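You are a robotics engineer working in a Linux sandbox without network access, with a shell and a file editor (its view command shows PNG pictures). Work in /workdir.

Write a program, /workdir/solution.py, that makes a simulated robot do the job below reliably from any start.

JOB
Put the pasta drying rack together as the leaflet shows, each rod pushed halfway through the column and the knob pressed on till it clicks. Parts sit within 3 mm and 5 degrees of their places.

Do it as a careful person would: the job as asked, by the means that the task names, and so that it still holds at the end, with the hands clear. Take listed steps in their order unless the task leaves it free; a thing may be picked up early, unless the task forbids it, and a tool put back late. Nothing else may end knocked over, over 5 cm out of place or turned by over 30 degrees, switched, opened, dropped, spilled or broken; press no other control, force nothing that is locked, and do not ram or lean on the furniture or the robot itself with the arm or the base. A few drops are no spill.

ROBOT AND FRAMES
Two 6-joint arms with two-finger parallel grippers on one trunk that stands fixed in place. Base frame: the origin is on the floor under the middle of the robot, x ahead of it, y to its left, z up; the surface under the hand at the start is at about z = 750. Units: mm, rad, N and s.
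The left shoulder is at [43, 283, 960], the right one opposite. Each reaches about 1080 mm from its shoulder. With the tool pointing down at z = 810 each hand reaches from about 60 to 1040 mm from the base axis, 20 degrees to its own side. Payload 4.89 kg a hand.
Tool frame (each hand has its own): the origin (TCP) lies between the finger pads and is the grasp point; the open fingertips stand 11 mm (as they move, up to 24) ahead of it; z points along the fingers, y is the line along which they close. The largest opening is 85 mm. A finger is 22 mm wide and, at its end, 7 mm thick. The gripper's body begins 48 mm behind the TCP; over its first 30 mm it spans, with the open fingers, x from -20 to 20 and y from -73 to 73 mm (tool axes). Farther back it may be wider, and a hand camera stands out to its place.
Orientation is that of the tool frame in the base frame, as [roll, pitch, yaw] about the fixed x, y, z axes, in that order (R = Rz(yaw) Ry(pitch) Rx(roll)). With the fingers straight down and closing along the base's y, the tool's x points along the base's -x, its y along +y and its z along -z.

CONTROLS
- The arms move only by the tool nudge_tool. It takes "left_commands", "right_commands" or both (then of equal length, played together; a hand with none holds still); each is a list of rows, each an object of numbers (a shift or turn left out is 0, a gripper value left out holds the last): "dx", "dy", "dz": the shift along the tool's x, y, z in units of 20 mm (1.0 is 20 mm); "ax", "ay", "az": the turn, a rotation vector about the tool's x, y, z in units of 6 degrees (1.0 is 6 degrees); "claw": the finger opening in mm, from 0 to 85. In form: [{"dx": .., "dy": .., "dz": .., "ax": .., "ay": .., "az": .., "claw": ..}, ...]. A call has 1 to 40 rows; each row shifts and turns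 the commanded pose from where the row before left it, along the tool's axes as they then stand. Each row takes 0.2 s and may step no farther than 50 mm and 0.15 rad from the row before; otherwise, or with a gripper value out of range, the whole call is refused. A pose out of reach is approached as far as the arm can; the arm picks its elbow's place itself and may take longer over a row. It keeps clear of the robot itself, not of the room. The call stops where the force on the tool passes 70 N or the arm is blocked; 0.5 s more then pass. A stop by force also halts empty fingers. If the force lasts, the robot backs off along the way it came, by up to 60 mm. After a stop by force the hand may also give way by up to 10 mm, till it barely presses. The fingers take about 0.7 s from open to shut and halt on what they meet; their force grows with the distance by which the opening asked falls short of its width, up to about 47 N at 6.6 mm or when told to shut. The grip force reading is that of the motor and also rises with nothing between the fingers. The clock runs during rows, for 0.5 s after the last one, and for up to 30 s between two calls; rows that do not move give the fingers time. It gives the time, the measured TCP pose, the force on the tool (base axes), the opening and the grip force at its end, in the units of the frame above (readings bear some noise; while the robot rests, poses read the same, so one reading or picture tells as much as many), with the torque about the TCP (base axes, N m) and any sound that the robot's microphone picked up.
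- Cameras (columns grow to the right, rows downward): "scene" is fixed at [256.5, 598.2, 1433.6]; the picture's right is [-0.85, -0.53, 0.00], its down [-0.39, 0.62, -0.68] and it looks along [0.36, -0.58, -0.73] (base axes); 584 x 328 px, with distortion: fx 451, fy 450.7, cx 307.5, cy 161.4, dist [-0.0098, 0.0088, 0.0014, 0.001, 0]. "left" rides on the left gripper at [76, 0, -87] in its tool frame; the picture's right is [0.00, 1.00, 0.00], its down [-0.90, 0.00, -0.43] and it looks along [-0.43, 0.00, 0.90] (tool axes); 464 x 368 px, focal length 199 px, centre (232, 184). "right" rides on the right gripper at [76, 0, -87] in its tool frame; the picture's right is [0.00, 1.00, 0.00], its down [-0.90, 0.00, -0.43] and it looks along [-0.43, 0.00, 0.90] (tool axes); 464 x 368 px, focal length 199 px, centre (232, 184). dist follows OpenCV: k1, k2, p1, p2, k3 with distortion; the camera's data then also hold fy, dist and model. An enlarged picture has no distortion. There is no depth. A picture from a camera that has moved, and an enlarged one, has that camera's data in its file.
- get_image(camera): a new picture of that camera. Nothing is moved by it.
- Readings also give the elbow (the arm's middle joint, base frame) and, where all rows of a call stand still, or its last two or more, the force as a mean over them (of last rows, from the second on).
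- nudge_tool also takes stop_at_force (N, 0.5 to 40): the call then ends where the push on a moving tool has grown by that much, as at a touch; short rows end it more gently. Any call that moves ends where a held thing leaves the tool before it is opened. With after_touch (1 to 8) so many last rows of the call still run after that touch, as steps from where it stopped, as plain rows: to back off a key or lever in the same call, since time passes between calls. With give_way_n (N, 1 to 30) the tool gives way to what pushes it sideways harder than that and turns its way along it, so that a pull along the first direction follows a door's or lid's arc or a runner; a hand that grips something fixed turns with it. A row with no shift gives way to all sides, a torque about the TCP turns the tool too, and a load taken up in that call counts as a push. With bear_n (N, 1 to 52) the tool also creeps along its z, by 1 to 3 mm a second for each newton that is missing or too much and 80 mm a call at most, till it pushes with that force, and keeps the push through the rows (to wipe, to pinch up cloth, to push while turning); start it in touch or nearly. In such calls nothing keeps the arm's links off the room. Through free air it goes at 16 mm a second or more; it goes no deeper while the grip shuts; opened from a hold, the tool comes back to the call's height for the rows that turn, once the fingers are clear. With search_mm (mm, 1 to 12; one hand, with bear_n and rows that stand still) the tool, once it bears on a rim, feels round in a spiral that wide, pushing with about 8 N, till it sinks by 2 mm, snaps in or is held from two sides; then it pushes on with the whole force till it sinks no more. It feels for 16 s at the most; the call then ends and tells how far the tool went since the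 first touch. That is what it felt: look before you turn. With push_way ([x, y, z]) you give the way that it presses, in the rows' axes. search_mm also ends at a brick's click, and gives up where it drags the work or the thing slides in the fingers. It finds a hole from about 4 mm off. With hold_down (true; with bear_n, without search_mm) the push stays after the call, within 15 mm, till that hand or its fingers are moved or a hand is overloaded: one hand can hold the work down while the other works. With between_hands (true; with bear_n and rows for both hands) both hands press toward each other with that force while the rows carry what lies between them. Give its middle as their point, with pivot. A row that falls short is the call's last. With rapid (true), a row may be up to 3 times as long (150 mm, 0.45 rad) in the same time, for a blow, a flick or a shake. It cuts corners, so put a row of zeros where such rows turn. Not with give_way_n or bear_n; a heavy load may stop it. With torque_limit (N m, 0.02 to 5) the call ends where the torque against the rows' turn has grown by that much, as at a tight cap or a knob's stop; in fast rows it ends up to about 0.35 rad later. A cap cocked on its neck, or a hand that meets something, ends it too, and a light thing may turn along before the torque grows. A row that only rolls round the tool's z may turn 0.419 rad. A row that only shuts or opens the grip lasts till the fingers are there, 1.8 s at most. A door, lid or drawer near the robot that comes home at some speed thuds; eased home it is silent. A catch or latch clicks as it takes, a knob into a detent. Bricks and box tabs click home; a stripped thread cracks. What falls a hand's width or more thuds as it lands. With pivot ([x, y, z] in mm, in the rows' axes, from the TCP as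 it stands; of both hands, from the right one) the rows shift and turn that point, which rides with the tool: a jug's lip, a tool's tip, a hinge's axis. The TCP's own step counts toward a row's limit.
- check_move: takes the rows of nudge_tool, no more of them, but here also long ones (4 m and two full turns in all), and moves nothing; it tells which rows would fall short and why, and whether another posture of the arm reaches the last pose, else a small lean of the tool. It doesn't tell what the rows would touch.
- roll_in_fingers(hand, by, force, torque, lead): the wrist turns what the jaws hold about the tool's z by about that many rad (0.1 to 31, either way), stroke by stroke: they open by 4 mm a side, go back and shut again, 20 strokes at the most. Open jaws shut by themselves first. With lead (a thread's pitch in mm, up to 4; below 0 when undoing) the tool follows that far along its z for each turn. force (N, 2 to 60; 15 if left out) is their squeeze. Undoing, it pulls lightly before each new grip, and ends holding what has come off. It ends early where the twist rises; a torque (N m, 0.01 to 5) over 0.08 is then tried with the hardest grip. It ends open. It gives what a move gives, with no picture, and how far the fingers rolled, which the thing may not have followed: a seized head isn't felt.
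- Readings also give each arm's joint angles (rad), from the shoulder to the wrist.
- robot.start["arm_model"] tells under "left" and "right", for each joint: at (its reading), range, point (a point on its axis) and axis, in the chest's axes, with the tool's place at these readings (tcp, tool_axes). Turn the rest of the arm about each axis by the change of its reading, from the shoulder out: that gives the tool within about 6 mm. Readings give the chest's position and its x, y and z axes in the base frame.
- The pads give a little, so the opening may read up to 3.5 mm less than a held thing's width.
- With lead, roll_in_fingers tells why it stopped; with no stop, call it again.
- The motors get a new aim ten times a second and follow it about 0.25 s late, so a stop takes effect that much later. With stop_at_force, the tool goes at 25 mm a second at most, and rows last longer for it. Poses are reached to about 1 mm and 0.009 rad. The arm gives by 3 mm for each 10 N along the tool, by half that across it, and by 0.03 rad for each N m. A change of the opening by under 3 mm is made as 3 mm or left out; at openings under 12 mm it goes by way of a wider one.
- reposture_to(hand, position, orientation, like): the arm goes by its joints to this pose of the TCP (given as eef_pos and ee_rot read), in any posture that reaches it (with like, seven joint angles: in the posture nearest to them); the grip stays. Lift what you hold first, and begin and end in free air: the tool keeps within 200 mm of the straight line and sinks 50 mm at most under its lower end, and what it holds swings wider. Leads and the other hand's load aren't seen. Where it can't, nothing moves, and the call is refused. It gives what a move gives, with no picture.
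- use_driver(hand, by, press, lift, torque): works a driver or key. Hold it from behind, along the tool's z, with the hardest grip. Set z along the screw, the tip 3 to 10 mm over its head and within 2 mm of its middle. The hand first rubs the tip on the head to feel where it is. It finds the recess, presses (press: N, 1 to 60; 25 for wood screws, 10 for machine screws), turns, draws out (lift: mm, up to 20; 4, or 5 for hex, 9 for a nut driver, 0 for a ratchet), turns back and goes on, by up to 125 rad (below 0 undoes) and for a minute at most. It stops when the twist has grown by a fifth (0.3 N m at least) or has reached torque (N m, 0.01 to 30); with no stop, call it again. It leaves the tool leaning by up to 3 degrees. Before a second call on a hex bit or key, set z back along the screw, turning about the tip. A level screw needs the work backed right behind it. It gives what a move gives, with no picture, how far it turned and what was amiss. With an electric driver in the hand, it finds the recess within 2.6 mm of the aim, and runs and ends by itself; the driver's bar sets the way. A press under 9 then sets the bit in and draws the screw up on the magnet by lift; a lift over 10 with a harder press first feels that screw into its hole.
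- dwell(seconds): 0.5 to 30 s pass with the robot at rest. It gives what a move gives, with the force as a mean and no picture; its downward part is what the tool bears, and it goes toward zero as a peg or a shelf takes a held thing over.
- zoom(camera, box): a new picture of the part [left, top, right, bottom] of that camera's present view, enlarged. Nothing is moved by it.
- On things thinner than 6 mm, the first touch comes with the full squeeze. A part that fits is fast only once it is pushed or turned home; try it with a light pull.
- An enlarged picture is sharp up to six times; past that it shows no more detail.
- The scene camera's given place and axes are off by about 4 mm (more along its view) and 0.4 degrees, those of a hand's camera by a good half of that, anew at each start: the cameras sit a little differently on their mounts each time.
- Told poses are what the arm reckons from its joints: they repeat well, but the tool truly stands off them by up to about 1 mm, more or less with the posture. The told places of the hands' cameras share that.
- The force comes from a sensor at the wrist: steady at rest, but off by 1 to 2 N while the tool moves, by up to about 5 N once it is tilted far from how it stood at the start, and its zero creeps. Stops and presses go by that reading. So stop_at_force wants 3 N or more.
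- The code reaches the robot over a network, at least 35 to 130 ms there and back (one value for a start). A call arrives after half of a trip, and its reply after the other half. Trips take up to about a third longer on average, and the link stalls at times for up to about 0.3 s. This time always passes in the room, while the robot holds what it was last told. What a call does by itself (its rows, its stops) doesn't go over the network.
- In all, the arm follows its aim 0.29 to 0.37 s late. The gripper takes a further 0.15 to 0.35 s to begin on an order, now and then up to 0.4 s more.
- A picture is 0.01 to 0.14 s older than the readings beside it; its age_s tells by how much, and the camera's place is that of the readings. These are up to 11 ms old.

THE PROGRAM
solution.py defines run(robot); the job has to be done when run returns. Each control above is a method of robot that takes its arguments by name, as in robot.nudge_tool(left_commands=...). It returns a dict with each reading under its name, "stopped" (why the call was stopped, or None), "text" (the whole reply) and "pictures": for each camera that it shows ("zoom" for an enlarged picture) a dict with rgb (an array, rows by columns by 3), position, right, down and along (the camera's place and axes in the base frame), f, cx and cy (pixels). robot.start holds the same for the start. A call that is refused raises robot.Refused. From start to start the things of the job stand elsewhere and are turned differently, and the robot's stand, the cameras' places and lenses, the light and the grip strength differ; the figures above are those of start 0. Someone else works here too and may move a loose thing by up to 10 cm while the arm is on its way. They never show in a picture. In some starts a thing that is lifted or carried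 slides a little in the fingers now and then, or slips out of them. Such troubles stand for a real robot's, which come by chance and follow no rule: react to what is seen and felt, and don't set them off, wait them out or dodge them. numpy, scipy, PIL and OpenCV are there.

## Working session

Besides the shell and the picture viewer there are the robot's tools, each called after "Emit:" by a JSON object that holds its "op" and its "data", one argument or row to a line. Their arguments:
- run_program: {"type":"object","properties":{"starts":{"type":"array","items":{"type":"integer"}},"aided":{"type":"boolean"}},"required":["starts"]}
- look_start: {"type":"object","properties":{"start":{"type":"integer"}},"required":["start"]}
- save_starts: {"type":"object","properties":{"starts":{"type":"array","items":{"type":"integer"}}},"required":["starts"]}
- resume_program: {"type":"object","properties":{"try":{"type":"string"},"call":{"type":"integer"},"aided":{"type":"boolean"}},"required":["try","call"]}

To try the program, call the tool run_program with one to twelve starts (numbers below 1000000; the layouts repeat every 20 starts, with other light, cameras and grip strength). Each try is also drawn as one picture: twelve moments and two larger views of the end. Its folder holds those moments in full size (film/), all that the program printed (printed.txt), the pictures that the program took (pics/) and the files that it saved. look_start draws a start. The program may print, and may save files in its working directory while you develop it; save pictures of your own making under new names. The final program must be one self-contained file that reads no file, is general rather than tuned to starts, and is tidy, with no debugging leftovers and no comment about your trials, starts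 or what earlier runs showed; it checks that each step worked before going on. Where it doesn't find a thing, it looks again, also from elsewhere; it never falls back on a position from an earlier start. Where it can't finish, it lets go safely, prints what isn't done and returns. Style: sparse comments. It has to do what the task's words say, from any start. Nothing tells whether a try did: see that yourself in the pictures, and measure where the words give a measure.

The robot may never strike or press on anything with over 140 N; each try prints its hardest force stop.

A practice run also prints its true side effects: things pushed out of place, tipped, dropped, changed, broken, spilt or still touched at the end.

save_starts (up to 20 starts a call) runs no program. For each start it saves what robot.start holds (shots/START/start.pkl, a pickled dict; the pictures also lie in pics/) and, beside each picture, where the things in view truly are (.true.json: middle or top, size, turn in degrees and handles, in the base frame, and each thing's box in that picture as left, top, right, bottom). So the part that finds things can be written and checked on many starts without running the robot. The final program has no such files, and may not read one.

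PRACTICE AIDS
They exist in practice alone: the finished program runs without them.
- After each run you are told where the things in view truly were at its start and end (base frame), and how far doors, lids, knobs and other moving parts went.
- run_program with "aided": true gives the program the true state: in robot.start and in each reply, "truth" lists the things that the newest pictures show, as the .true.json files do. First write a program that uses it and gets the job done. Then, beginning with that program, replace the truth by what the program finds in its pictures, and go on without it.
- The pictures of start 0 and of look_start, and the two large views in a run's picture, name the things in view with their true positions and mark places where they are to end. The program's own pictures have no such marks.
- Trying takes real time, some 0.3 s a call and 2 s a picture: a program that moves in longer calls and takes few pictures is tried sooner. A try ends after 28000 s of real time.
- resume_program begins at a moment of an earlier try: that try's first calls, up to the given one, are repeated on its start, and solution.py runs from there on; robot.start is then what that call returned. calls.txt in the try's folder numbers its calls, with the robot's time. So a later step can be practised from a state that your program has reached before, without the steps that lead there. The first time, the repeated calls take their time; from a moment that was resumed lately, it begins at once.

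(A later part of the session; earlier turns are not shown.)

View /workdir/pics/m2.png

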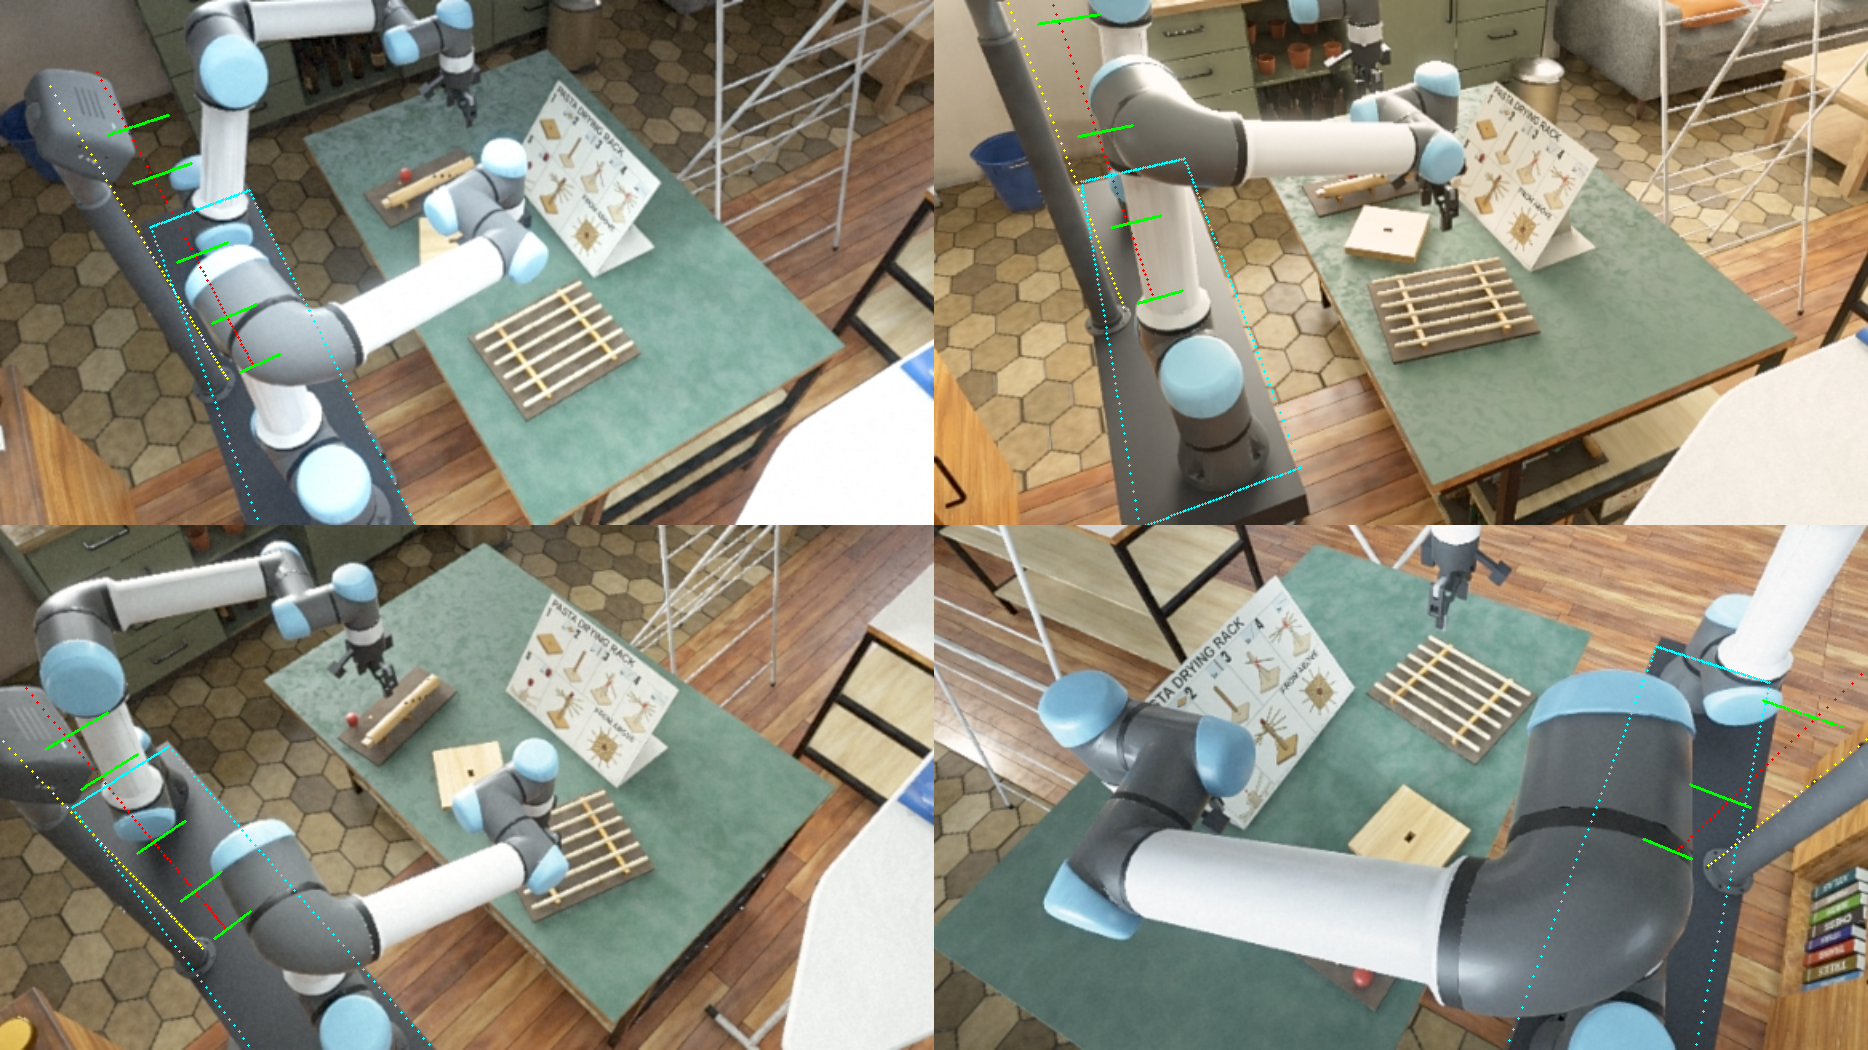

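View /workdir/pics/m.png

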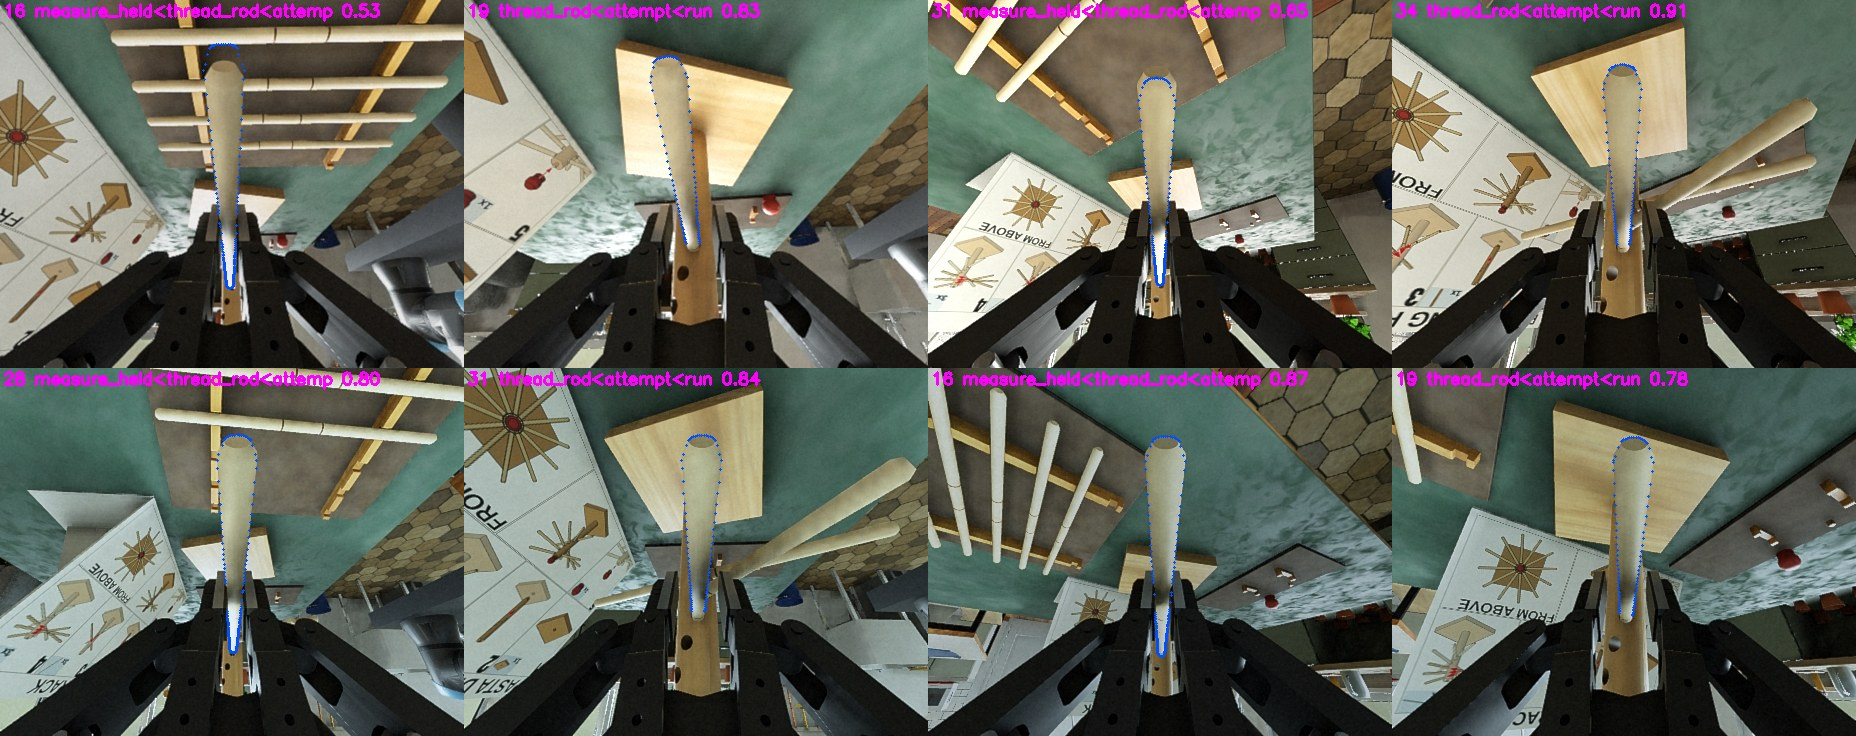

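```bash
cd /workdir/dev && ls -la && cat build.sh ed.py show.sh && cat m0_head.py m1_parts.py m2_arm.py
```

```text
total 272
drwxr-xr-x 2 agent agent  4096 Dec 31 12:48 .
drwxr-xr-x 8 agent agent  4096 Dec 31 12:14 ..
-rw-r--r-- 1 agent agent  2633 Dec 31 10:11 base0.py
-rwxr-xr-x 1 agent agent   287 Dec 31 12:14 build.sh
-rw-r--r-- 1 agent agent 67270 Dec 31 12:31 core.py
-rw-r--r-- 1 agent agent  4041 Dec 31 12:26 dbg.py
-rw-r--r-- 1 agent agent   333 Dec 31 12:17 ed.py
-rw-r--r-- 1 agent agent   502 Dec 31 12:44 fits.py
-rw-r--r-- 1 agent agent  1000 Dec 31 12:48 g10.py
-rw-r--r-- 1 agent agent  1892 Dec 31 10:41 g2.py
-rw-r--r-- 1 agent agent  1546 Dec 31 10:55 g3.py
-rw-r--r-- 1 agent agent  1071 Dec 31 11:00 g4.py
-rw-r--r-- 1 agent agent  3303 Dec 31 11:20 g5.py
-rw-r--r-- 1 agent agent  1488 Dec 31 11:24 g6.py
-rw-r--r-- 1 agent agent  2321 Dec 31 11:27 g7.py
-rw-r--r-- 1 agent agent  1984 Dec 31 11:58 g8.py
-rw-r--r-- 1 agent agent   303 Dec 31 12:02 g9.py
-rw-r--r-- 1 agent agent  3228 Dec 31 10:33 geo.py
-rw-r--r-- 1 agent agent  4512 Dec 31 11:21 grip.pkl
-rw-r--r-- 1 agent agent  2294 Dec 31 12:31 m0_head.py
-rw-r--r-- 1 agent agent  4697 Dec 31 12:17 m1_parts.py
-rw-r--r-- 1 agent agent  5918 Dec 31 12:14 m2_arm.py
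-rw-r--r-- 1 agent agent 15478 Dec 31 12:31 m3_vision.py
-rw-r--r-- 1 agent agent  9922 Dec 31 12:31 m4_hand.py
-rw-r--r-- 1 agent agent 28961 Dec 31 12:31 m5_job.py
-rw-r--r-- 1 agent agent  1774 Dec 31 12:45 mock.py
-rw-r--r-- 1 agent agent   511 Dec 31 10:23 mont.py
-rw-r--r-- 1 agent agent  1519 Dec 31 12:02 o1.py
-rw-r--r-- 1 agent agent  1627 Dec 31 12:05 o2.py
-rw-r--r-- 1 agent agent  1155 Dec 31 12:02 off.py
-rw-r--r-- 1 agent agent  1129 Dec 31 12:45 p1.py
-rwxr-xr-x 1 agent agent   221 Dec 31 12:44 show.sh
-rw-r--r-- 1 agent agent  3289 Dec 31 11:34 t1.py
-rw-r--r-- 1 agent agent   777 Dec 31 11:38 t2.py
-rw-r--r-- 1 agent agent  1600 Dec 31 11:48 t3.py
-rw-r--r-- 1 agent agent  1864 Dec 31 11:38 tH.py
#!/bin/bash
# build.sh [final]
cd /workdir/dev
cat m0_head.py m1_parts.py m2_arm.py m3_vision.py m4_hand.py m5_job.py > core.py
if [ "$1" = final ]; then cp core.py ../solution.py; else cat core.py dbg.py > ../solution.py; fi
python3 -m py_compile ../solution.py && wc -l ../solution.py
def ed(f,*pairs):
    s=open('/workdir/dev/'+f).read()
    for a,b in zip(pairs[::2],pairs[1::2]):
        if isinstance(a,tuple):
            i=s.index(a[0]);j=s.index(a[1],i) if a[1] else len(s);s=s[:i]+b+s[j:]
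        else:
            assert s.count(a)==1,(s.count(a),a);s=s.replace(a,b)
    open('/workdir/dev/'+f,'w').write(s)
#!/bin/bash
grep -h -v truth /workdir/runs/$1/dbg.txt | grep -E "${2:-FIT|SUP|STOP|TROUBLE|HEARD|Fo |Error|line|cpu}" | sed -e 's/<run//g' -e 's/the force on the tool changed.*li/feel/' -e 's/  */ /g' | cut -c1-${3:-150}
"""Assembles the pasta drying rack: column into the foot, six rods from the bottom up, then the knob."""
from contextlib import suppress
from itertools import product

import cv2
import numpy as np
from scipy import ndimage
from scipy.spatial.distance import cdist
from scipy.spatial.transform import Rotation

X, Y, Z = np.eye(3)


def unit(v):
    v = np.asarray(v, float)
    return v / np.maximum(np.linalg.norm(v, axis=-1, keepdims=True), 1e-12)


def rot(vector):
    return Rotation.from_rotvec(vector).as_matrix()


def rotvec(matrix):
    return Rotation.from_matrix(matrix).as_rotvec()


def heading(angle):
    return np.array([np.cos(angle), np.sin(angle), 0.0])


def slanted(slant, bearing):
    return np.cos(slant) * Z + np.sin(slant) * heading(bearing)


def circle(count):
    return np.arange(count) * 2 * np.pi / count


def azimuth(v):
    return float(np.arctan2(v[1], v[0]))


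def wrap(angle, period=2 * np.pi):
    return (angle + period / 2) % period - period / 2


def between(a, b):
    return float(np.arccos(np.clip(unit(a) @ unit(b), -1, 1)))


def frame(z, x):
    z = unit(z)
    x = unit(x - z * (x @ z))
    return np.c_[x, np.cross(z, x), z]


norm, rad = np.linalg.norm, np.radians


class Pose:
    def __init__(self, p=(0, 0, 0), R=None):
        self.p = np.array(p, float)
        self.R = np.eye(3) if R is None else np.array(R, float)
        self.x, self.y, self.z = self.R.T

    def __matmul__(self, other):
        return Pose(self(other.p), self.R @ other.R)

    def __call__(self, points):
        return np.asarray(points, float) @ self.R.T + self.p

    def __add__(self, shift):
        return Pose(self.p + shift, self.R)

    def inv(self):
        return Pose(-self.p @ self.R, self.R.T)

    def back(self, distance):
        return self + -distance * self.z

    def apart(self, other, lever=100.0):
        return norm(self.p - other.p) + lever * norm(rotvec(self.R @ other.R.T))

    def turned(self, vector, about):
        turn = rot(vector)
        return Pose(about + turn @ (self.p - about), turn @ self.R)

    def nudged(self, six):
        return self @ Pose(six[:3], rot(six[3:6]))

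    def toward(self, other, share):
        return Pose(self.p + share * (other.p - self.p), rot(share * rotvec(other.R @ self.R.T)) @ self.R)


# ---------------------------------------------------------------- parts
# Turned parts have their axis along z. The column's origin is its shoulder, the foot's the mouth of its mortise.

TABLE = 750.0
FOOT_HALF, FOOT_THICK = 85.0, 24.0
MORTISE_ENDS = np.array([[(x, y, 0) for x in (-9.5, -8.5, 8.5, 9.5)] for y in range(-5, 6)])
COLUMN_RADIUS, COLUMN_TOP, PEG, TENON = 17.0, 260.0, 9.0, 20.0
ROD_HALF, HOLE_RADIUS = 150.0, 5.25
HOLES = [Pose([0, 0, 140 + 20 * k], frame(heading(rad(105 + 30 * k)), Z)) for k in range(6)]
KNOB_BASE, KNOB_LYING = 19.0, rad(80)

COLUMN_PROFILE = np.array([(0, 0), (0, 17), (260, 17), (260, 5), (269, 4.8), (269, 0)])
ROD_PROFILE = np.array([(-150, 0), (-150, 3.2), (-145.5, 5), (145.5, 5), (150, 3.2), (150, 0)])
KNOB_PROFILE = np.array([(-19, 0), (-19, 13), (-11, 13), (-11, 12), (-7.5, 14.3), (-3, 16), (3.5, 16),
                         (9.5, 12.8), (14, 8.2), (14, 0)])
LEAFLET_HALF, LEAFLET_SLOPE = 210.0, np.array([136.0, 0, 265.0])

MOUNT = Pose([75.8, 0, -86.6], frame(np.array([-0.4303, 0, 0.9027]), Y))
OPEN_GRIPPER_EDGES = np.array([
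    (4.9, -42.5, 11.05, -6.4, -42.5, 11.0), (-10.25, -42.5, 6.6, -10.3, -42.5, -24.5),
    (9.6, -48.6, 10.4, 9.85, -44.7, 9.5), (16.7, -28.65, -49.5, 16.5, -20.4, -59.05),
    (10.15, -14.3, -47.8, 10.15, -7.8, -47.8), (10.3, -6.4, -48.3, 10.1, -1.05, -49.65),
    (7.6, -55.4, -5.3, 7.7, -55.4, -20.75), (7.3, -62.35, -31.35, 6.9, -68.05, -32.85),
    (12.4, -72.8, -36.9, 12.55, -73.45, -40.0), (11.05, -49.1, 6.8, 11.05, -49.15, 1.5)])


# An outline has one row for each edge point that the eye sees: its place, its tangent,
# and 1 where it belongs to a telling feature (an end, a hole) rather than to a long side.

def straight(a, b, spacing=5.0, telling=0):
    a, b = np.asarray(a, float), np.asarray(b, float)
    count = max(int(norm(b - a) / spacing), 2)
    points = a + np.outer((np.arange(count) + 0.5) / count, b - a)
    return np.c_[points, np.tile(np.r_[unit(b - a), telling], (count, 1))]


def ring(z, radius, count=36):
    out = np.array([heading(a) for a in circle(count)])
    return np.c_[radius * out + z * Z, np.cross(Z, out), np.ones(count)]


def turned_outline(profile, eye, spacing):
    normals = unit(np.diff(profile, axis=0)[:, ::-1] * [-1, 1])
    parts = []
    for i, (nz, nr) in enumerate(normals):
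        (z0, r0), (z1, r1) = profile[i:i + 2]
        graze = (nr * r0 - nz * (eye[2] - z0)) / max(nr * norm(eye[:2]), 1e-9)
        if abs(graze) < 1:
            for side in (-1, 1):
                out = heading(azimuth(eye) + side * np.arccos(graze))
                parts.append(straight(r0 * out + z0 * Z, r1 * out + z1 * Z, spacing, z1 - z0 < 20))
        pz, pr = normals[i - 1]
        if i and pr * nz - pz * nr > 0:
            rim = ring(z0, r0)
            outward = rim[:, :2] @ eye[:2] / r0 - r0
            before, after = pr * outward + pz * (eye[2] - z0) > 0, nr * outward + nz * (eye[2] - z0) > 0
            parts.append(rim[before | after if pr * nr + pz * nz < 0.2 else before ^ after])
    outline = np.vstack(parts)
    sight = outline[:, None, :3] + unit(eye - outline[:, :3])[:, None] * np.arange(1.0, 36, 1.5)[:, None]
    solid = np.interp(sight[..., 2], *profile.T, left=0, right=0)
    return outline[(norm(sight[..., :2], axis=-1) > solid - 0.1).all(1)]


def rod_outline(eye):
    return turned_outline(ROD_PROFILE, eye, 4.0)


def knob_outline(eye):
    outline = turned_outline(KNOB_PROFILE, eye, 2.0)
    return np.vstack([outline, ring(-KNOB_BASE, 5.2, 16)]) if unit(eye + KNOB_BASE * Z)[2] < -0.4 else outline


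def shaft_outline(eye):
    return turned_outline(COLUMN_PROFILE, eye, 4.0)


def column_outline(eye):
    parts = [shaft_outline(eye)]
    for hole in HOLES:
        for side in (-1, 1):
            rim = ring(0, HOLE_RADIUS, 24)
            rim[:, 2] = side * np.sqrt(COLUMN_RADIUS ** 2 - rim[:, 1] ** 2)
            points = hole(rim[:, :3])
            rim[:, :6] = np.c_[points, unit(np.roll(points, 1, 0) - np.roll(points, -1, 0))]
            parts.append(rim[(unit(points * [1, 1, 0]) * unit(eye - points)).sum(1) > 0.4])
    return np.vstack(parts)


def foot_outline(eye):
    parts = []
    for out in (X, Y, -X, -Y):
        middle, along = (FOOT_HALF - 0.3) * out, (FOOT_HALF - 4) * np.cross(Z, out)
        if eye @ out > FOOT_HALF:
            middle = middle - FOOT_THICK * Z
        parts.append(straight(middle - along, middle + along, telling=1))
    return np.vstack(parts)


def gripper_outline(eye):
    edges = np.vstack([OPEN_GRIPPER_EDGES, OPEN_GRIPPER_EDGES * [1, -1, 1, 1, -1, 1]])
    return np.vstack([straight(*MOUNT.inv()(edge.reshape(2, 3)), norm(edge[3:] - edge[:3]) / 8.5, 1) for edge in edges])


# ---------------------------------------------------------------- arms

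UPPER, FORE, WRIST_SIDE, WRIST_OUT, TOOL = 425.0, 392.0, 134.0, 100.0, 242.0
DOWN = frame(-Z, -X)


class Trouble(Exception):
    pass


class Box:
    def __init__(self, pose, half):
        self.into, self.half = pose.inv(), np.asarray(half, float)

    def distance(self, points):
        over = np.abs(self.into(points)) - self.half
        return norm(np.maximum(over, 0), axis=-1) + np.minimum(over.max(-1), 0)


class Capsule:
    def __init__(self, a, b, radius):
        self.a, self.ab, self.radius = a, b - a, radius

    def distance(self, points):
        share = np.clip((points - self.a) @ self.ab / max(self.ab @ self.ab, 1e-9), 0, 1)
        return norm(points - self.a - share[..., None] * self.ab, axis=-1) - self.radius


class Balls:
    def __init__(self, centres, radii):
        self.centres, self.radii = centres.reshape(-1, 3), np.broadcast_to(radii, centres.shape[:-1]).ravel()

    def distance(self, points):
        return (cdist(points.reshape(-1, 3), self.centres) - self.radii).min(1).reshape(points.shape[:-1])


def beads(a, b, radius, count):
    return np.c_[np.linspace(a, b, count), np.full(count, radius)]


def fingertip(opening):
    return np.sqrt(57.0 ** 2 - (opening / 2 - 6) ** 2) - 33


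def gripper_balls(opening):
    y, tip = opening / 2, fingertip(opening)
    half = [(x, y + 4, tip - d, 5.5) for x in (-6, 6) for d in (5, 12)]
    half += [(0, y + 7, tip - 24, 11), (0, y + 10, tip - 38, 14), (0, y + 20, tip - 52, 17),
             (0, y / 2 + 38, tip / 2 - 60, 17), (0, 52, -70, 17), (0, 22, -66, 21), (0, 22, -90, 22)]
    half = np.array(half, float)
    middle = [(0, 0, -64, 19), (83, 0, -101, 23), (55, 0, -116, 11)]
    return np.vstack([half, half * [1, -1, 1, 1], middle, beads([0, 0, -130], [0, 0, -260], 45, 6)])


class Arm:
    """Kinematics of one arm, with the elbow up and the wrist unflipped."""

    def __init__(self, name, start):
        model = start["arm_model"][name]
        self.side = 1 if name == "right" else -1
        self.base = np.array(start["chest position"]) + model["point"][0]
        self.low, self.high = (np.delete(model["range"], 2, axis=0) + [0.08, -0.08]).T
        self.low[2], self.low[4], self.high[4] = 0.3, 0.25, 2.75

    def forward(self, q):
        q = np.atleast_2d(q)
        turn = self.side * q[:, 0]
        out = np.c_[np.cos(turn), np.sin(turn), 0 * turn]
        inward = self.side * np.cross(Z, out)

        def pitched(angle):
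            return np.sin(angle)[:, None] * out + np.cos(angle)[:, None] * Z

        pitch = q[:, 1] + q[:, 2] - q[:, 3] + np.pi / 2
        link = pitched(pitch)
        elbow = self.base + UPPER * pitched(q[:, 1])
        wrist = elbow + FORE * pitched(q[:, 1] + q[:, 2])
        knuckle = wrist + WRIST_SIDE * inward
        z = np.sin(q[:, 4:5]) * pitched(pitch + np.pi / 2) + np.cos(q[:, 4:5]) * inward
        x = -np.cos(q[:, 5:]) * link - self.side * np.sin(q[:, 5:]) * np.cross(z, link)
        limbs = [(self.base + 138 * inward, elbow + 138 * inward, 66, 7), (elbow, wrist, 52, 8),
                 (wrist - 15 * inward, knuckle, 46, 4), (knuckle - 20 * link, knuckle + 60 * link, 46, 3)]
        centres = np.concatenate([np.linspace(a, b, n, axis=1) for a, b, _, n in limbs], axis=1)
        radii = np.concatenate([np.full(n, r) for _, _, r, n in limbs])
        return knuckle + WRIST_OUT * link + TOOL * z, np.stack([x, np.cross(z, x), z], axis=2), centres, radii

    def poses(self, q):
        return [Pose(p, R) for p, R in zip(*self.forward(q)[:2])]

    def solve(self, pose):
        d = pose.p - TOOL * pose.z - self.base
        if norm(d[:2]) < WRIST_SIDE + 60:
            return None
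        turn = azimuth(d) - np.arcsin(self.side * WRIST_SIDE / norm(d[:2]))
        out, inward = heading(turn), self.side * heading(turn + np.pi / 2)
        pitch = np.arctan2(pose.z @ out, pose.z[2]) - np.pi / 2
        link = np.sin(pitch) * out + np.cos(pitch) * Z
        r, h = (d - WRIST_OUT * link) @ out, (d - WRIST_OUT * link)[2]
        bend = (r * r + h * h - UPPER ** 2 - FORE ** 2) / (2 * UPPER * FORE)
        if abs(bend) >= 1:
            return None
        q3 = np.arccos(bend)
        q2 = np.arctan2(r, h) - np.arctan2(FORE * np.sin(q3), UPPER + FORE * bend)
        q = np.array([self.side * turn, q2, q3, wrap(q2 + q3 + np.pi / 2 - pitch - 1.8) + 1.8,
                      between(pose.z, inward), self.side * np.arctan2(link @ pose.y, -link @ pose.x)])
        return q if self.allows(q) else None

    def allows(self, q):
        return bool(np.all((q > self.low) & (q < self.high)))

    def solve_all(self, poses):
        path = []
        for pose in poses:
            q = self.solve(pose)
            if q is None or (path and np.abs(q - path[-1]).max() > 1.0):
                return None
            path.append(q)

    def balls(self, q, carried):
        p, R, centres, radii = self.forward(q)
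        hand = p[:, None] + np.einsum("nij,kj->nki", R, carried[:, :3])
        return np.concatenate([centres, hand], axis=1), np.r_[radii, carried[:, 3]]

    @staticmethod
    def strain(q):
        q = np.atleast_2d(q)
        worst = (np.maximum(0.9 - q[:, 2], 0) + np.maximum(q[:, 2] - 2.5, 0)
                 + np.maximum(np.abs(q[:, 4] - 1.45) - 0.9, 0) + np.maximum(np.abs(q[:, 5]) - 2.6, 0))
        return float(worst.max())


def line(a, b, step, turn=0.12):
    count = int(np.ceil(max(norm(b.p - a.p) / step, norm(rotvec(b.R @ a.R.T)) / turn, 1e-6)))
    return [a.toward(b, (i + 1) / count) for i in range(count)]


def as_rows(start, poses):
    rows = []
    for pose in poses:
        step = start.inv() @ pose
        values = np.r_[step.p / 20, np.degrees(rotvec(step.R)) / 6]
        rows.append(dict(zip(("dx", "dy", "dz", "ax", "ay", "az"), map(float, values))))
        start = pose
    return rows
```

```bash
cd /workdir/dev && cat m3_vision.py
```

```text
# ---------------------------------------------------------------- seeing

def sample(image, uv):
    uv = np.clip(uv, -1e4, 1e4).astype(np.float32)
    return cv2.remap(image, uv[..., 0], uv[..., 1], cv2.INTER_LINEAR, borderValue=0)


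def doubled(normal):
    nx, ny = normal.T
    return np.c_[nx * nx - ny * ny, 2 * nx * ny]


class View:
    """A hand camera's picture, placed by the tool's reading and the camera's measured mount."""

    def __init__(self, picture, tool, mount, opening, blockers=()):
        self.rgb = picture["rgb"].astype(np.float32)
        self.tone = cv2.GaussianBlur(16 * np.sqrt(self.rgb + 10), (0, 0), 0.7)
        self.size = np.array(self.rgb.shape[1::-1])
        self.f, self.centre = picture["f"], np.array([picture["cx"], picture["cy"]]) - 0.5
        self.tool, self.camera, self.opening, self.blockers = tool, tool @ mount, opening, list(blockers)
        self.fields = {}

    def project(self, points):
        local = self.camera.inv()(points)
        return self.centre + self.f * local[..., :2] / np.maximum(local[..., 2:], 1.0)

    def rays(self, uv):
        flat = (np.asarray(uv, float) - self.centre) / self.f
        return unit(flat @ self.camera.R[:, :2].T + self.camera.z)

    def on_level(self, uv, height):
        rays = self.rays(uv)
        return self.camera.p + rays * (height - self.camera.p[2]) / np.minimum(rays[..., 2:], -0.02)

    def pixels(self):
        return np.stack(np.meshgrid(*map(np.arange, self.size)), axis=-1)

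    def scale(self, point):
        return self.f / max((point - self.camera.p) @ self.camera.z, 30.0)

    def sees(self, points):
        uv = self.project(points)
        seen = ((uv > 3) & (uv < self.size - 4)).all(-1)
        eye, local = self.tool.inv()(self.camera.p), self.tool.inv()(points)
        tip, inner = fingertip(self.opening), self.opening / 2
        for x in (12, 0, -11):
            share = (x - eye[0]) / np.minimum(local[..., 0] - eye[0], -1e-6)
            y, z = (eye[i] + share * (local[..., i] - eye[i]) for i in (1, 2))
            gap = np.interp(z, [-80, tip - 42, tip - 37], [7, inner + 2, inner - 0.3])
            outer = inner + np.interp(tip - z, [0, 16, 34, 46, 70], [9, 15, 17, 40, 62])
            seen &= ~((share < 1) & (z < tip + 1) & ((np.abs(y) > gap) & (np.abs(y) < outer) | (z < -46)))
        return seen

    def visible(self, outline, pose):
        rows = outline(pose.inv()(self.camera.p))
        rows = rows[self.sees(pose(rows[:, :3]))]
        for balls in self.blockers:
            sight, centres = pose(rows[:, :3]) - self.camera.p, balls.centres - self.camera.p
            share = np.clip(sight @ centres.T / (sight ** 2).sum(1, keepdims=True), 0, 1)
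            rows = rows[(norm(share[..., None] * sight[:, None] - centres, axis=2) > balls.radii + 1.5).all(1)]
        return rows

    def contour(self, rows, pose):
        uv = self.project(pose(rows[:, :3]))
        along = unit(self.project(pose(rows[:, :3] + 0.1 * rows[:, 3:6])) - uv)
        return uv, along[:, ::-1] * [1, -1]

    def edge_field(self, blur):
        """Edge directions as doubled angles, so that clutter averages out when blurred."""
        if blur not in self.fields:
            gy, gx = np.gradient(self.tone, axis=(0, 1))
            xx, yy, xy = (gx * gx).sum(2), (gy * gy).sum(2), (gx * gy).sum(2)
            field = np.dstack([xx - yy, 2 * xy]) / (xx + yy + 50)[..., None]
            self.fields[blur] = cv2.GaussianBlur(field, (0, 0), blur) * np.float32(np.hypot(1, blur / 1.5))
        return self.fields[blur]

    def edges(self, uv, normal, span):
        steps = np.arange(-span - 1, span + 1.01, 0.5)
        across = uv[:, None] + steps[:, None] * normal[:, None]
        along = (normal[:, ::-1] * [1, -1])[:, None]
        shade = sum(sample(self.tone, np.clip(across + k * along, 0, self.size - 1)) for k in (-1, 0, 1)) / 3
        slope = norm(ndimage.gaussian_filter1d(shade, 1.2, axis=1, order=1, mode="nearest"), axis=2) * 2
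        a, b, c = slope[:, :-2], slope[:, 1:-1], slope[:, 2:]
        peaks = np.where((b >= a) & (b > c) & (b > 2.5), b ** 0.7 * np.exp(-0.7 * (steps[1:-1] / span) ** 2), 0)
        best = np.arange(len(uv)), peaks.argmax(1)
        offset = steps[1:-1][best[1]] + np.clip(0.25 * (a - c)[best] / np.minimum((a - 2 * b + c)[best], -1e-6), -1, 1)
        found = uv + offset[:, None] * normal
        grain = unit(sample(self.edge_field(1), found[None])[0])
        return found, (peaks[best] > 0) & ((grain * doubled(normal)).sum(1) > 0.6)


class GripperView(View):
    def sees(self, points):
        return np.ones(points.shape[:-1], bool)


def scatter(guess, changes, points):
    turns = Rotation.from_rotvec(changes[:, 3:]).as_matrix()
    return guess(points @ turns.transpose(0, 2, 1) + changes[:, None, :3])


def evolve(score, reach, count):
    random = np.random.default_rng(0)
    changes = np.vstack([np.zeros(6), random.uniform(-1, 1, (count, 6)), random.normal(0, 0.2, (count // 4, 6))])
    for spread in (0.2, 0.1, 0.05, 0.025, 0.012):
        scores = score(changes * reach, spread) - 0.01 * (changes ** 2).sum(1)
        best = changes[np.argsort(-scores)[:20]]
        changes = np.vstack([best, np.repeat(best, 20, 0) + random.normal(0, spread, (400, 6))])
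    return best[0] * reach, scores.max()


def search(views, outline, guess, reach, pivot=None, count=2000):
    """The pose within reach (mm and degrees, in the pivot's axes) whose outline lies best on edges."""
    reach, pivot = np.r_[reach[:3], rad(reach[3:])], pivot or guess
    back, marks = pivot.inv() @ guess, []
    for view in views:
        rows = view.visible(outline, guess)
        if len(rows) > 5:
            wanted = doubled(view.contour(rows, guess)[1])
            telling = rows[:, 6] > 0
            weight = np.where(telling, 1 / max(telling.sum(), 25), 1 / max((~telling).sum(), 25))
            points = back(rows[:, :3])
            swing = norm(view.project(scatter(pivot, np.diag(reach), points)) - view.project(pivot(points)), axis=2)
            marks.append((view, points, wanted * (weight / weight.sum())[:, None], np.median(swing, axis=1).max()))

    def score(changes, spread):
        total = np.zeros(len(changes))
        for view, points, wanted, swing in marks:
            field = view.edge_field(int(np.clip(round(0.6 * spread * swing), 1, 4)))
            total += (sample(field, view.project(scatter(pivot, changes, points))) * wanted).sum((1, 2))
        return total / len(views)

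    change, best = evolve(score, reach, count)
    return pivot.nudged(change) @ back, best


def fit(views, outline, guess, reach, pivot=None, count=2000):
    """Searches, then settles on the edges. Gives the pose and its support."""
    pivot = pivot or guess
    back = pivot.inv() @ guess
    start = pivot.inv() @ search(views, outline, guess, reach, pivot, count)[0] @ back.inv()
    # Pictures from other postures than the last may be off by the arm's own error.
    slack = [0.6 * v.scale(pivot.p) if norm(v.camera.p - views[-1].camera.p) > 2 else 1e-3 for v in views]
    sigma = np.maximum(np.r_[np.array(reach[:3]) / 2, rad(reach[3:]) / 2, np.repeat(slack, 2)], 1e-6)
    x = np.r_[start.p, rotvec(start.R), np.zeros(2 * len(views))]

    def misses(x, marks):
        pose = pivot.nudged(x) @ back
        return [((view.project(pose(rows[:, :3])) + x[6 + 2 * i:8 + 2 * i] - found) * normal).sum(1) + 99 * ~seen
                for i, view, rows, found, normal, seen in marks]

    for span in (4.0, 2.5, 2.0):
        pose, marks = pivot.nudged(x) @ back, []
        for i, view in enumerate(views):
            rows = view.visible(outline, pose)
            if len(rows) < 8:
                return pose, 0.0
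            uv, normal = view.contour(rows, pose)
            found, seen = view.edges(uv + x[6 + 2 * i:8 + 2 * i], normal, span)
            marks.append((i, view, rows, found, normal, seen))
        miss = np.concatenate(misses(x, marks))
        slope = np.array([np.concatenate(misses(x + d, marks)) - miss for d in np.diag(sigma) * 0.01]).T * 100
        step = np.zeros(len(x))
        for _ in range(12):
            weight = 250 / max(len(miss), 60) / (1 + ((miss + slope @ step) / (0.35 * span)) ** 2) ** 2
            step = -np.linalg.solve((slope.T * weight) @ slope + np.eye(len(x)), (slope.T * weight) @ miss + x / sigma)
        x = x + step * sigma
    pose = pivot.nudged(x) @ back
    return pose, support(views, outline, pose, x[6:].reshape(-1, 2))


def support(views, outline, pose, shifts=(0,)):
    """The share of the outline that lies on edges: of its telling features or of its sides, whichever is less."""
    hits, telling = [], []
    for view, shift in zip(views, shifts):
        rows = view.visible(outline, pose)
        if len(rows) < 8:
            return 0.0
        uv, normal = view.contour(rows, pose)
        found, seen = view.edges(uv + shift, normal, 2.0)
        hits.append(seen & (norm(found - uv - shift, axis=1) < max(1.2, 0.5 * view.scale(pose.p))))
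        telling.append(rows[:, 6] > 0)
    hits, telling = np.concatenate(hits), np.concatenate(telling)
    return float(min(hits[group].mean() for group in (telling, ~telling) if group.sum() > 3))


def greenness(view):
    r, g, b = cv2.split(cv2.GaussianBlur(view.rgb, (0, 0), 1))
    return (g > 1.1 * r + 3) & (b > 0.9 * r) & (b < 1.25 * g)


def table_outline(views):
    points = []
    for view in views:
        ground = view.on_level(view.pixels(), TABLE)
        green = ndimage.binary_opening(greenness(view) & (norm(ground[..., :2], axis=-1) < 1500), iterations=3)
        labels, _ = ndimage.label(green)
        points.append(ground[green & (np.bincount(labels.ravel())[labels] > 2500)][::5, :2])
    points = np.vstack(points).astype(np.float32)
    if len(points) < 100:
        raise Trouble("the table is not in sight")
    return cv2.convexHull(points)[:, 0].astype(float)


def bare_spots(view):
    grid = np.array([(x, y, TABLE) for x in range(350, 850, 30) for y in range(-300, 700, 30)])
    around = grid[:, None] + [radius * heading(angle) for radius in (25, 50, 75) for angle in circle(16)]
    return grid[sample(greenness(view).astype(np.float32), view.project(around)).mean(1) > 0.95]


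def depth_inside(polygon, points):
    sides = unit(np.roll(polygon, -1, 0) - polygon)
    inward = sides[:, ::-1] * [-1, 1]
    return (points[..., :2] @ inward.T - (polygon * inward).sum(1)).min(-1)


def leaflet_border(margin):
    up, rows = unit(LEAFLET_SLOPE), np.linspace(0.05, 0.95, 12)[:, None]
    across = (2 * rows - 1) * LEAFLET_HALF * Y
    return np.stack([across - margin * up, rows * LEAFLET_SLOPE + (LEAFLET_HALF + margin) * Y,
                     rows * LEAFLET_SLOPE - (LEAFLET_HALF + margin) * Y, across + LEAFLET_SLOPE + margin * up])


def find_leaflet(views):
    guess = Pose([900, 0, TABLE])
    pale = []
    for view in views:
        rgb = cv2.medianBlur(view.rgb, 5)
        tint = np.ptp(rgb, axis=2) / (rgb.max(2) + 1)
        paper = np.clip((rgb.min(2) - 70) / 50, 0, 1) * np.clip((0.3 - tint) / 0.1, 0, 1) * ~greenness(view)
        pale.append(((paper - 0.5) * view.sees(view.camera.p + 400 * view.rays(view.pixels()))).astype(np.float32))

    def score(changes, spread):
        total = np.zeros(len(changes))
        for margin, weight in ((-50, 0.4), (-12, 0.6), (12, -1.0)):
            points = scatter(guess, changes, leaflet_border(margin).reshape(-1, 3))
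            for view, paper in zip(views, pale):
                total += weight * sample(cv2.GaussianBlur(paper, (0, 0), 20 * spread + 1), view.project(points)).mean(1)
        return 4 * total / len(views)

    change, best = evolve(score, np.array([250, 450, 0, 0, 0, 0.5]), 5000)
    return guess.nudged(change) if best > 1.2 else None


def find_bars(view, usable, height, length, width):
    """Pale rectangles that lie level at that height, best first, as (score, middle, direction)."""
    thin = width < 20
    shade = (view.rgb[..., 0] + view.rgb[..., 2]) / 2 if thin else view.rgb[..., 0]
    layers = np.dstack([np.where(usable, shade, 0), np.where(usable, shade, 255)]).astype(np.float32)
    cell = 2.0 if thin else 3.0
    inset, outset = (round(d / cell) for d in (max(width / 2 - 14, 0), width / 2 + 5 + width / 14))
    span = round(length / cell) | 1

    def scan(middle, half, yaw):
        axes = rot(Z * yaw)
        extent = np.ceil(np.abs(axes[:2, :2].T) @ half / cell).astype(int)
        corner = middle - cell * axes[:, :2] @ extent
        lens = np.array([[view.f, 0, view.centre[0]], [0, view.f, view.centre[1]], [0, 0, 1]])
        warp = lens @ view.camera.R.T @ np.c_[cell * axes[:, :2], corner - view.camera.p]
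        inner, outer = cv2.split(cv2.warpPerspective(layers, warp, tuple(2 * extent + 1),
                                                     flags=cv2.INTER_LINEAR | cv2.WARP_INVERSE_MAP))
        inner = cv2.dilate(inner, np.ones((3, 1))) if thin else cv2.erode(inner, np.ones((5, 3)))
        step = np.minimum(*(np.roll(inner, s * inset, 0) - np.roll(outer, s * outset, 0) for s in (-1, 1)))
        ridge = np.maximum(step, 0) ** 2 / (step ** 2 + 500)
        within, around = (cv2.blur(ridge, (n, 3), borderType=cv2.BORDER_CONSTANT) * n for n in (span, span + 30))
        score = (2 * within - around) / span
        rows, columns = np.nonzero((score > 0.3) & (score == cv2.dilate(score, np.ones((9, 41)))))
        return [(score[r, c], corner + cell * axes[:, :2] @ [c, r], yaw) for r, c in zip(rows, columns)]

    ground = view.on_level(view.pixels()[usable], height)
    if len(ground) < 100:
        return []
    low, high = ground.min(0), ground.max(0)
    coarse = rad(2.5 if thin else 5)
    hits = [hit for yaw in np.arange(0, np.pi, coarse) for hit in scan((low + high) / 2, (high - low)[:2] / 2 + 9, yaw)]
    bars = []
    for _, middle, yaw in sorted(hits, key=lambda hit: -hit[0]):
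        if len(bars) < 9 and all(norm(np.cross(middle - m, d)) > width + 2 or norm(middle - m) > length / 2
                                 or abs(heading(yaw) @ d) < 0.97 for _, m, d in bars):
            near = [hit for turn in np.linspace(-0.6, 0.6, 7) * coarse
                    for hit in scan(middle, np.full(2, length / 2 + 60), yaw + turn)
                    if norm(np.cross(hit[1] - middle, heading(yaw))) < 8]
            if near:
                score, middle, yaw = max(near, key=lambda hit: hit[0])
                bars.append((score, middle, heading(yaw)))
    return sorted(bars, key=lambda bar: -bar[0])


def red_blobs(view, usable):
    """Red patches as large as the knob, best first, as (score, place in the picture)."""
    r, g, b = cv2.split(cv2.GaussianBlur(view.rgb, (0, 0), 0.8))
    red = (r > 1.6 * g + 8) & (np.abs(g - b) < 0.3 * (r - g)) & usable
    blobs = []
    for contour in cv2.findContours(red.astype(np.uint8), cv2.RETR_EXTERNAL, cv2.CHAIN_APPROX_NONE)[0]:
        m = cv2.moments(cv2.convexHull(contour))
        if m["m00"] > 15:
            uv = np.array([m["m10"], m["m01"]]) / m["m00"]
            size = m["m00"] * (view.rays(uv) @ view.camera.z) / (850 * view.scale(view.on_level(uv, TABLE + 22)) ** 2)
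            if 0.3 < size < 1.8:
                blobs.append((1 - abs(np.log(size)), uv))
    return sorted(blobs, key=lambda blob: -blob[0])


def crossing(origins, rays):
    flats = [np.eye(3) - np.outer(ray, ray) for ray in rays]
    return np.linalg.solve(sum(flats), sum(flat @ origin for flat, origin in zip(flats, origins)))
```

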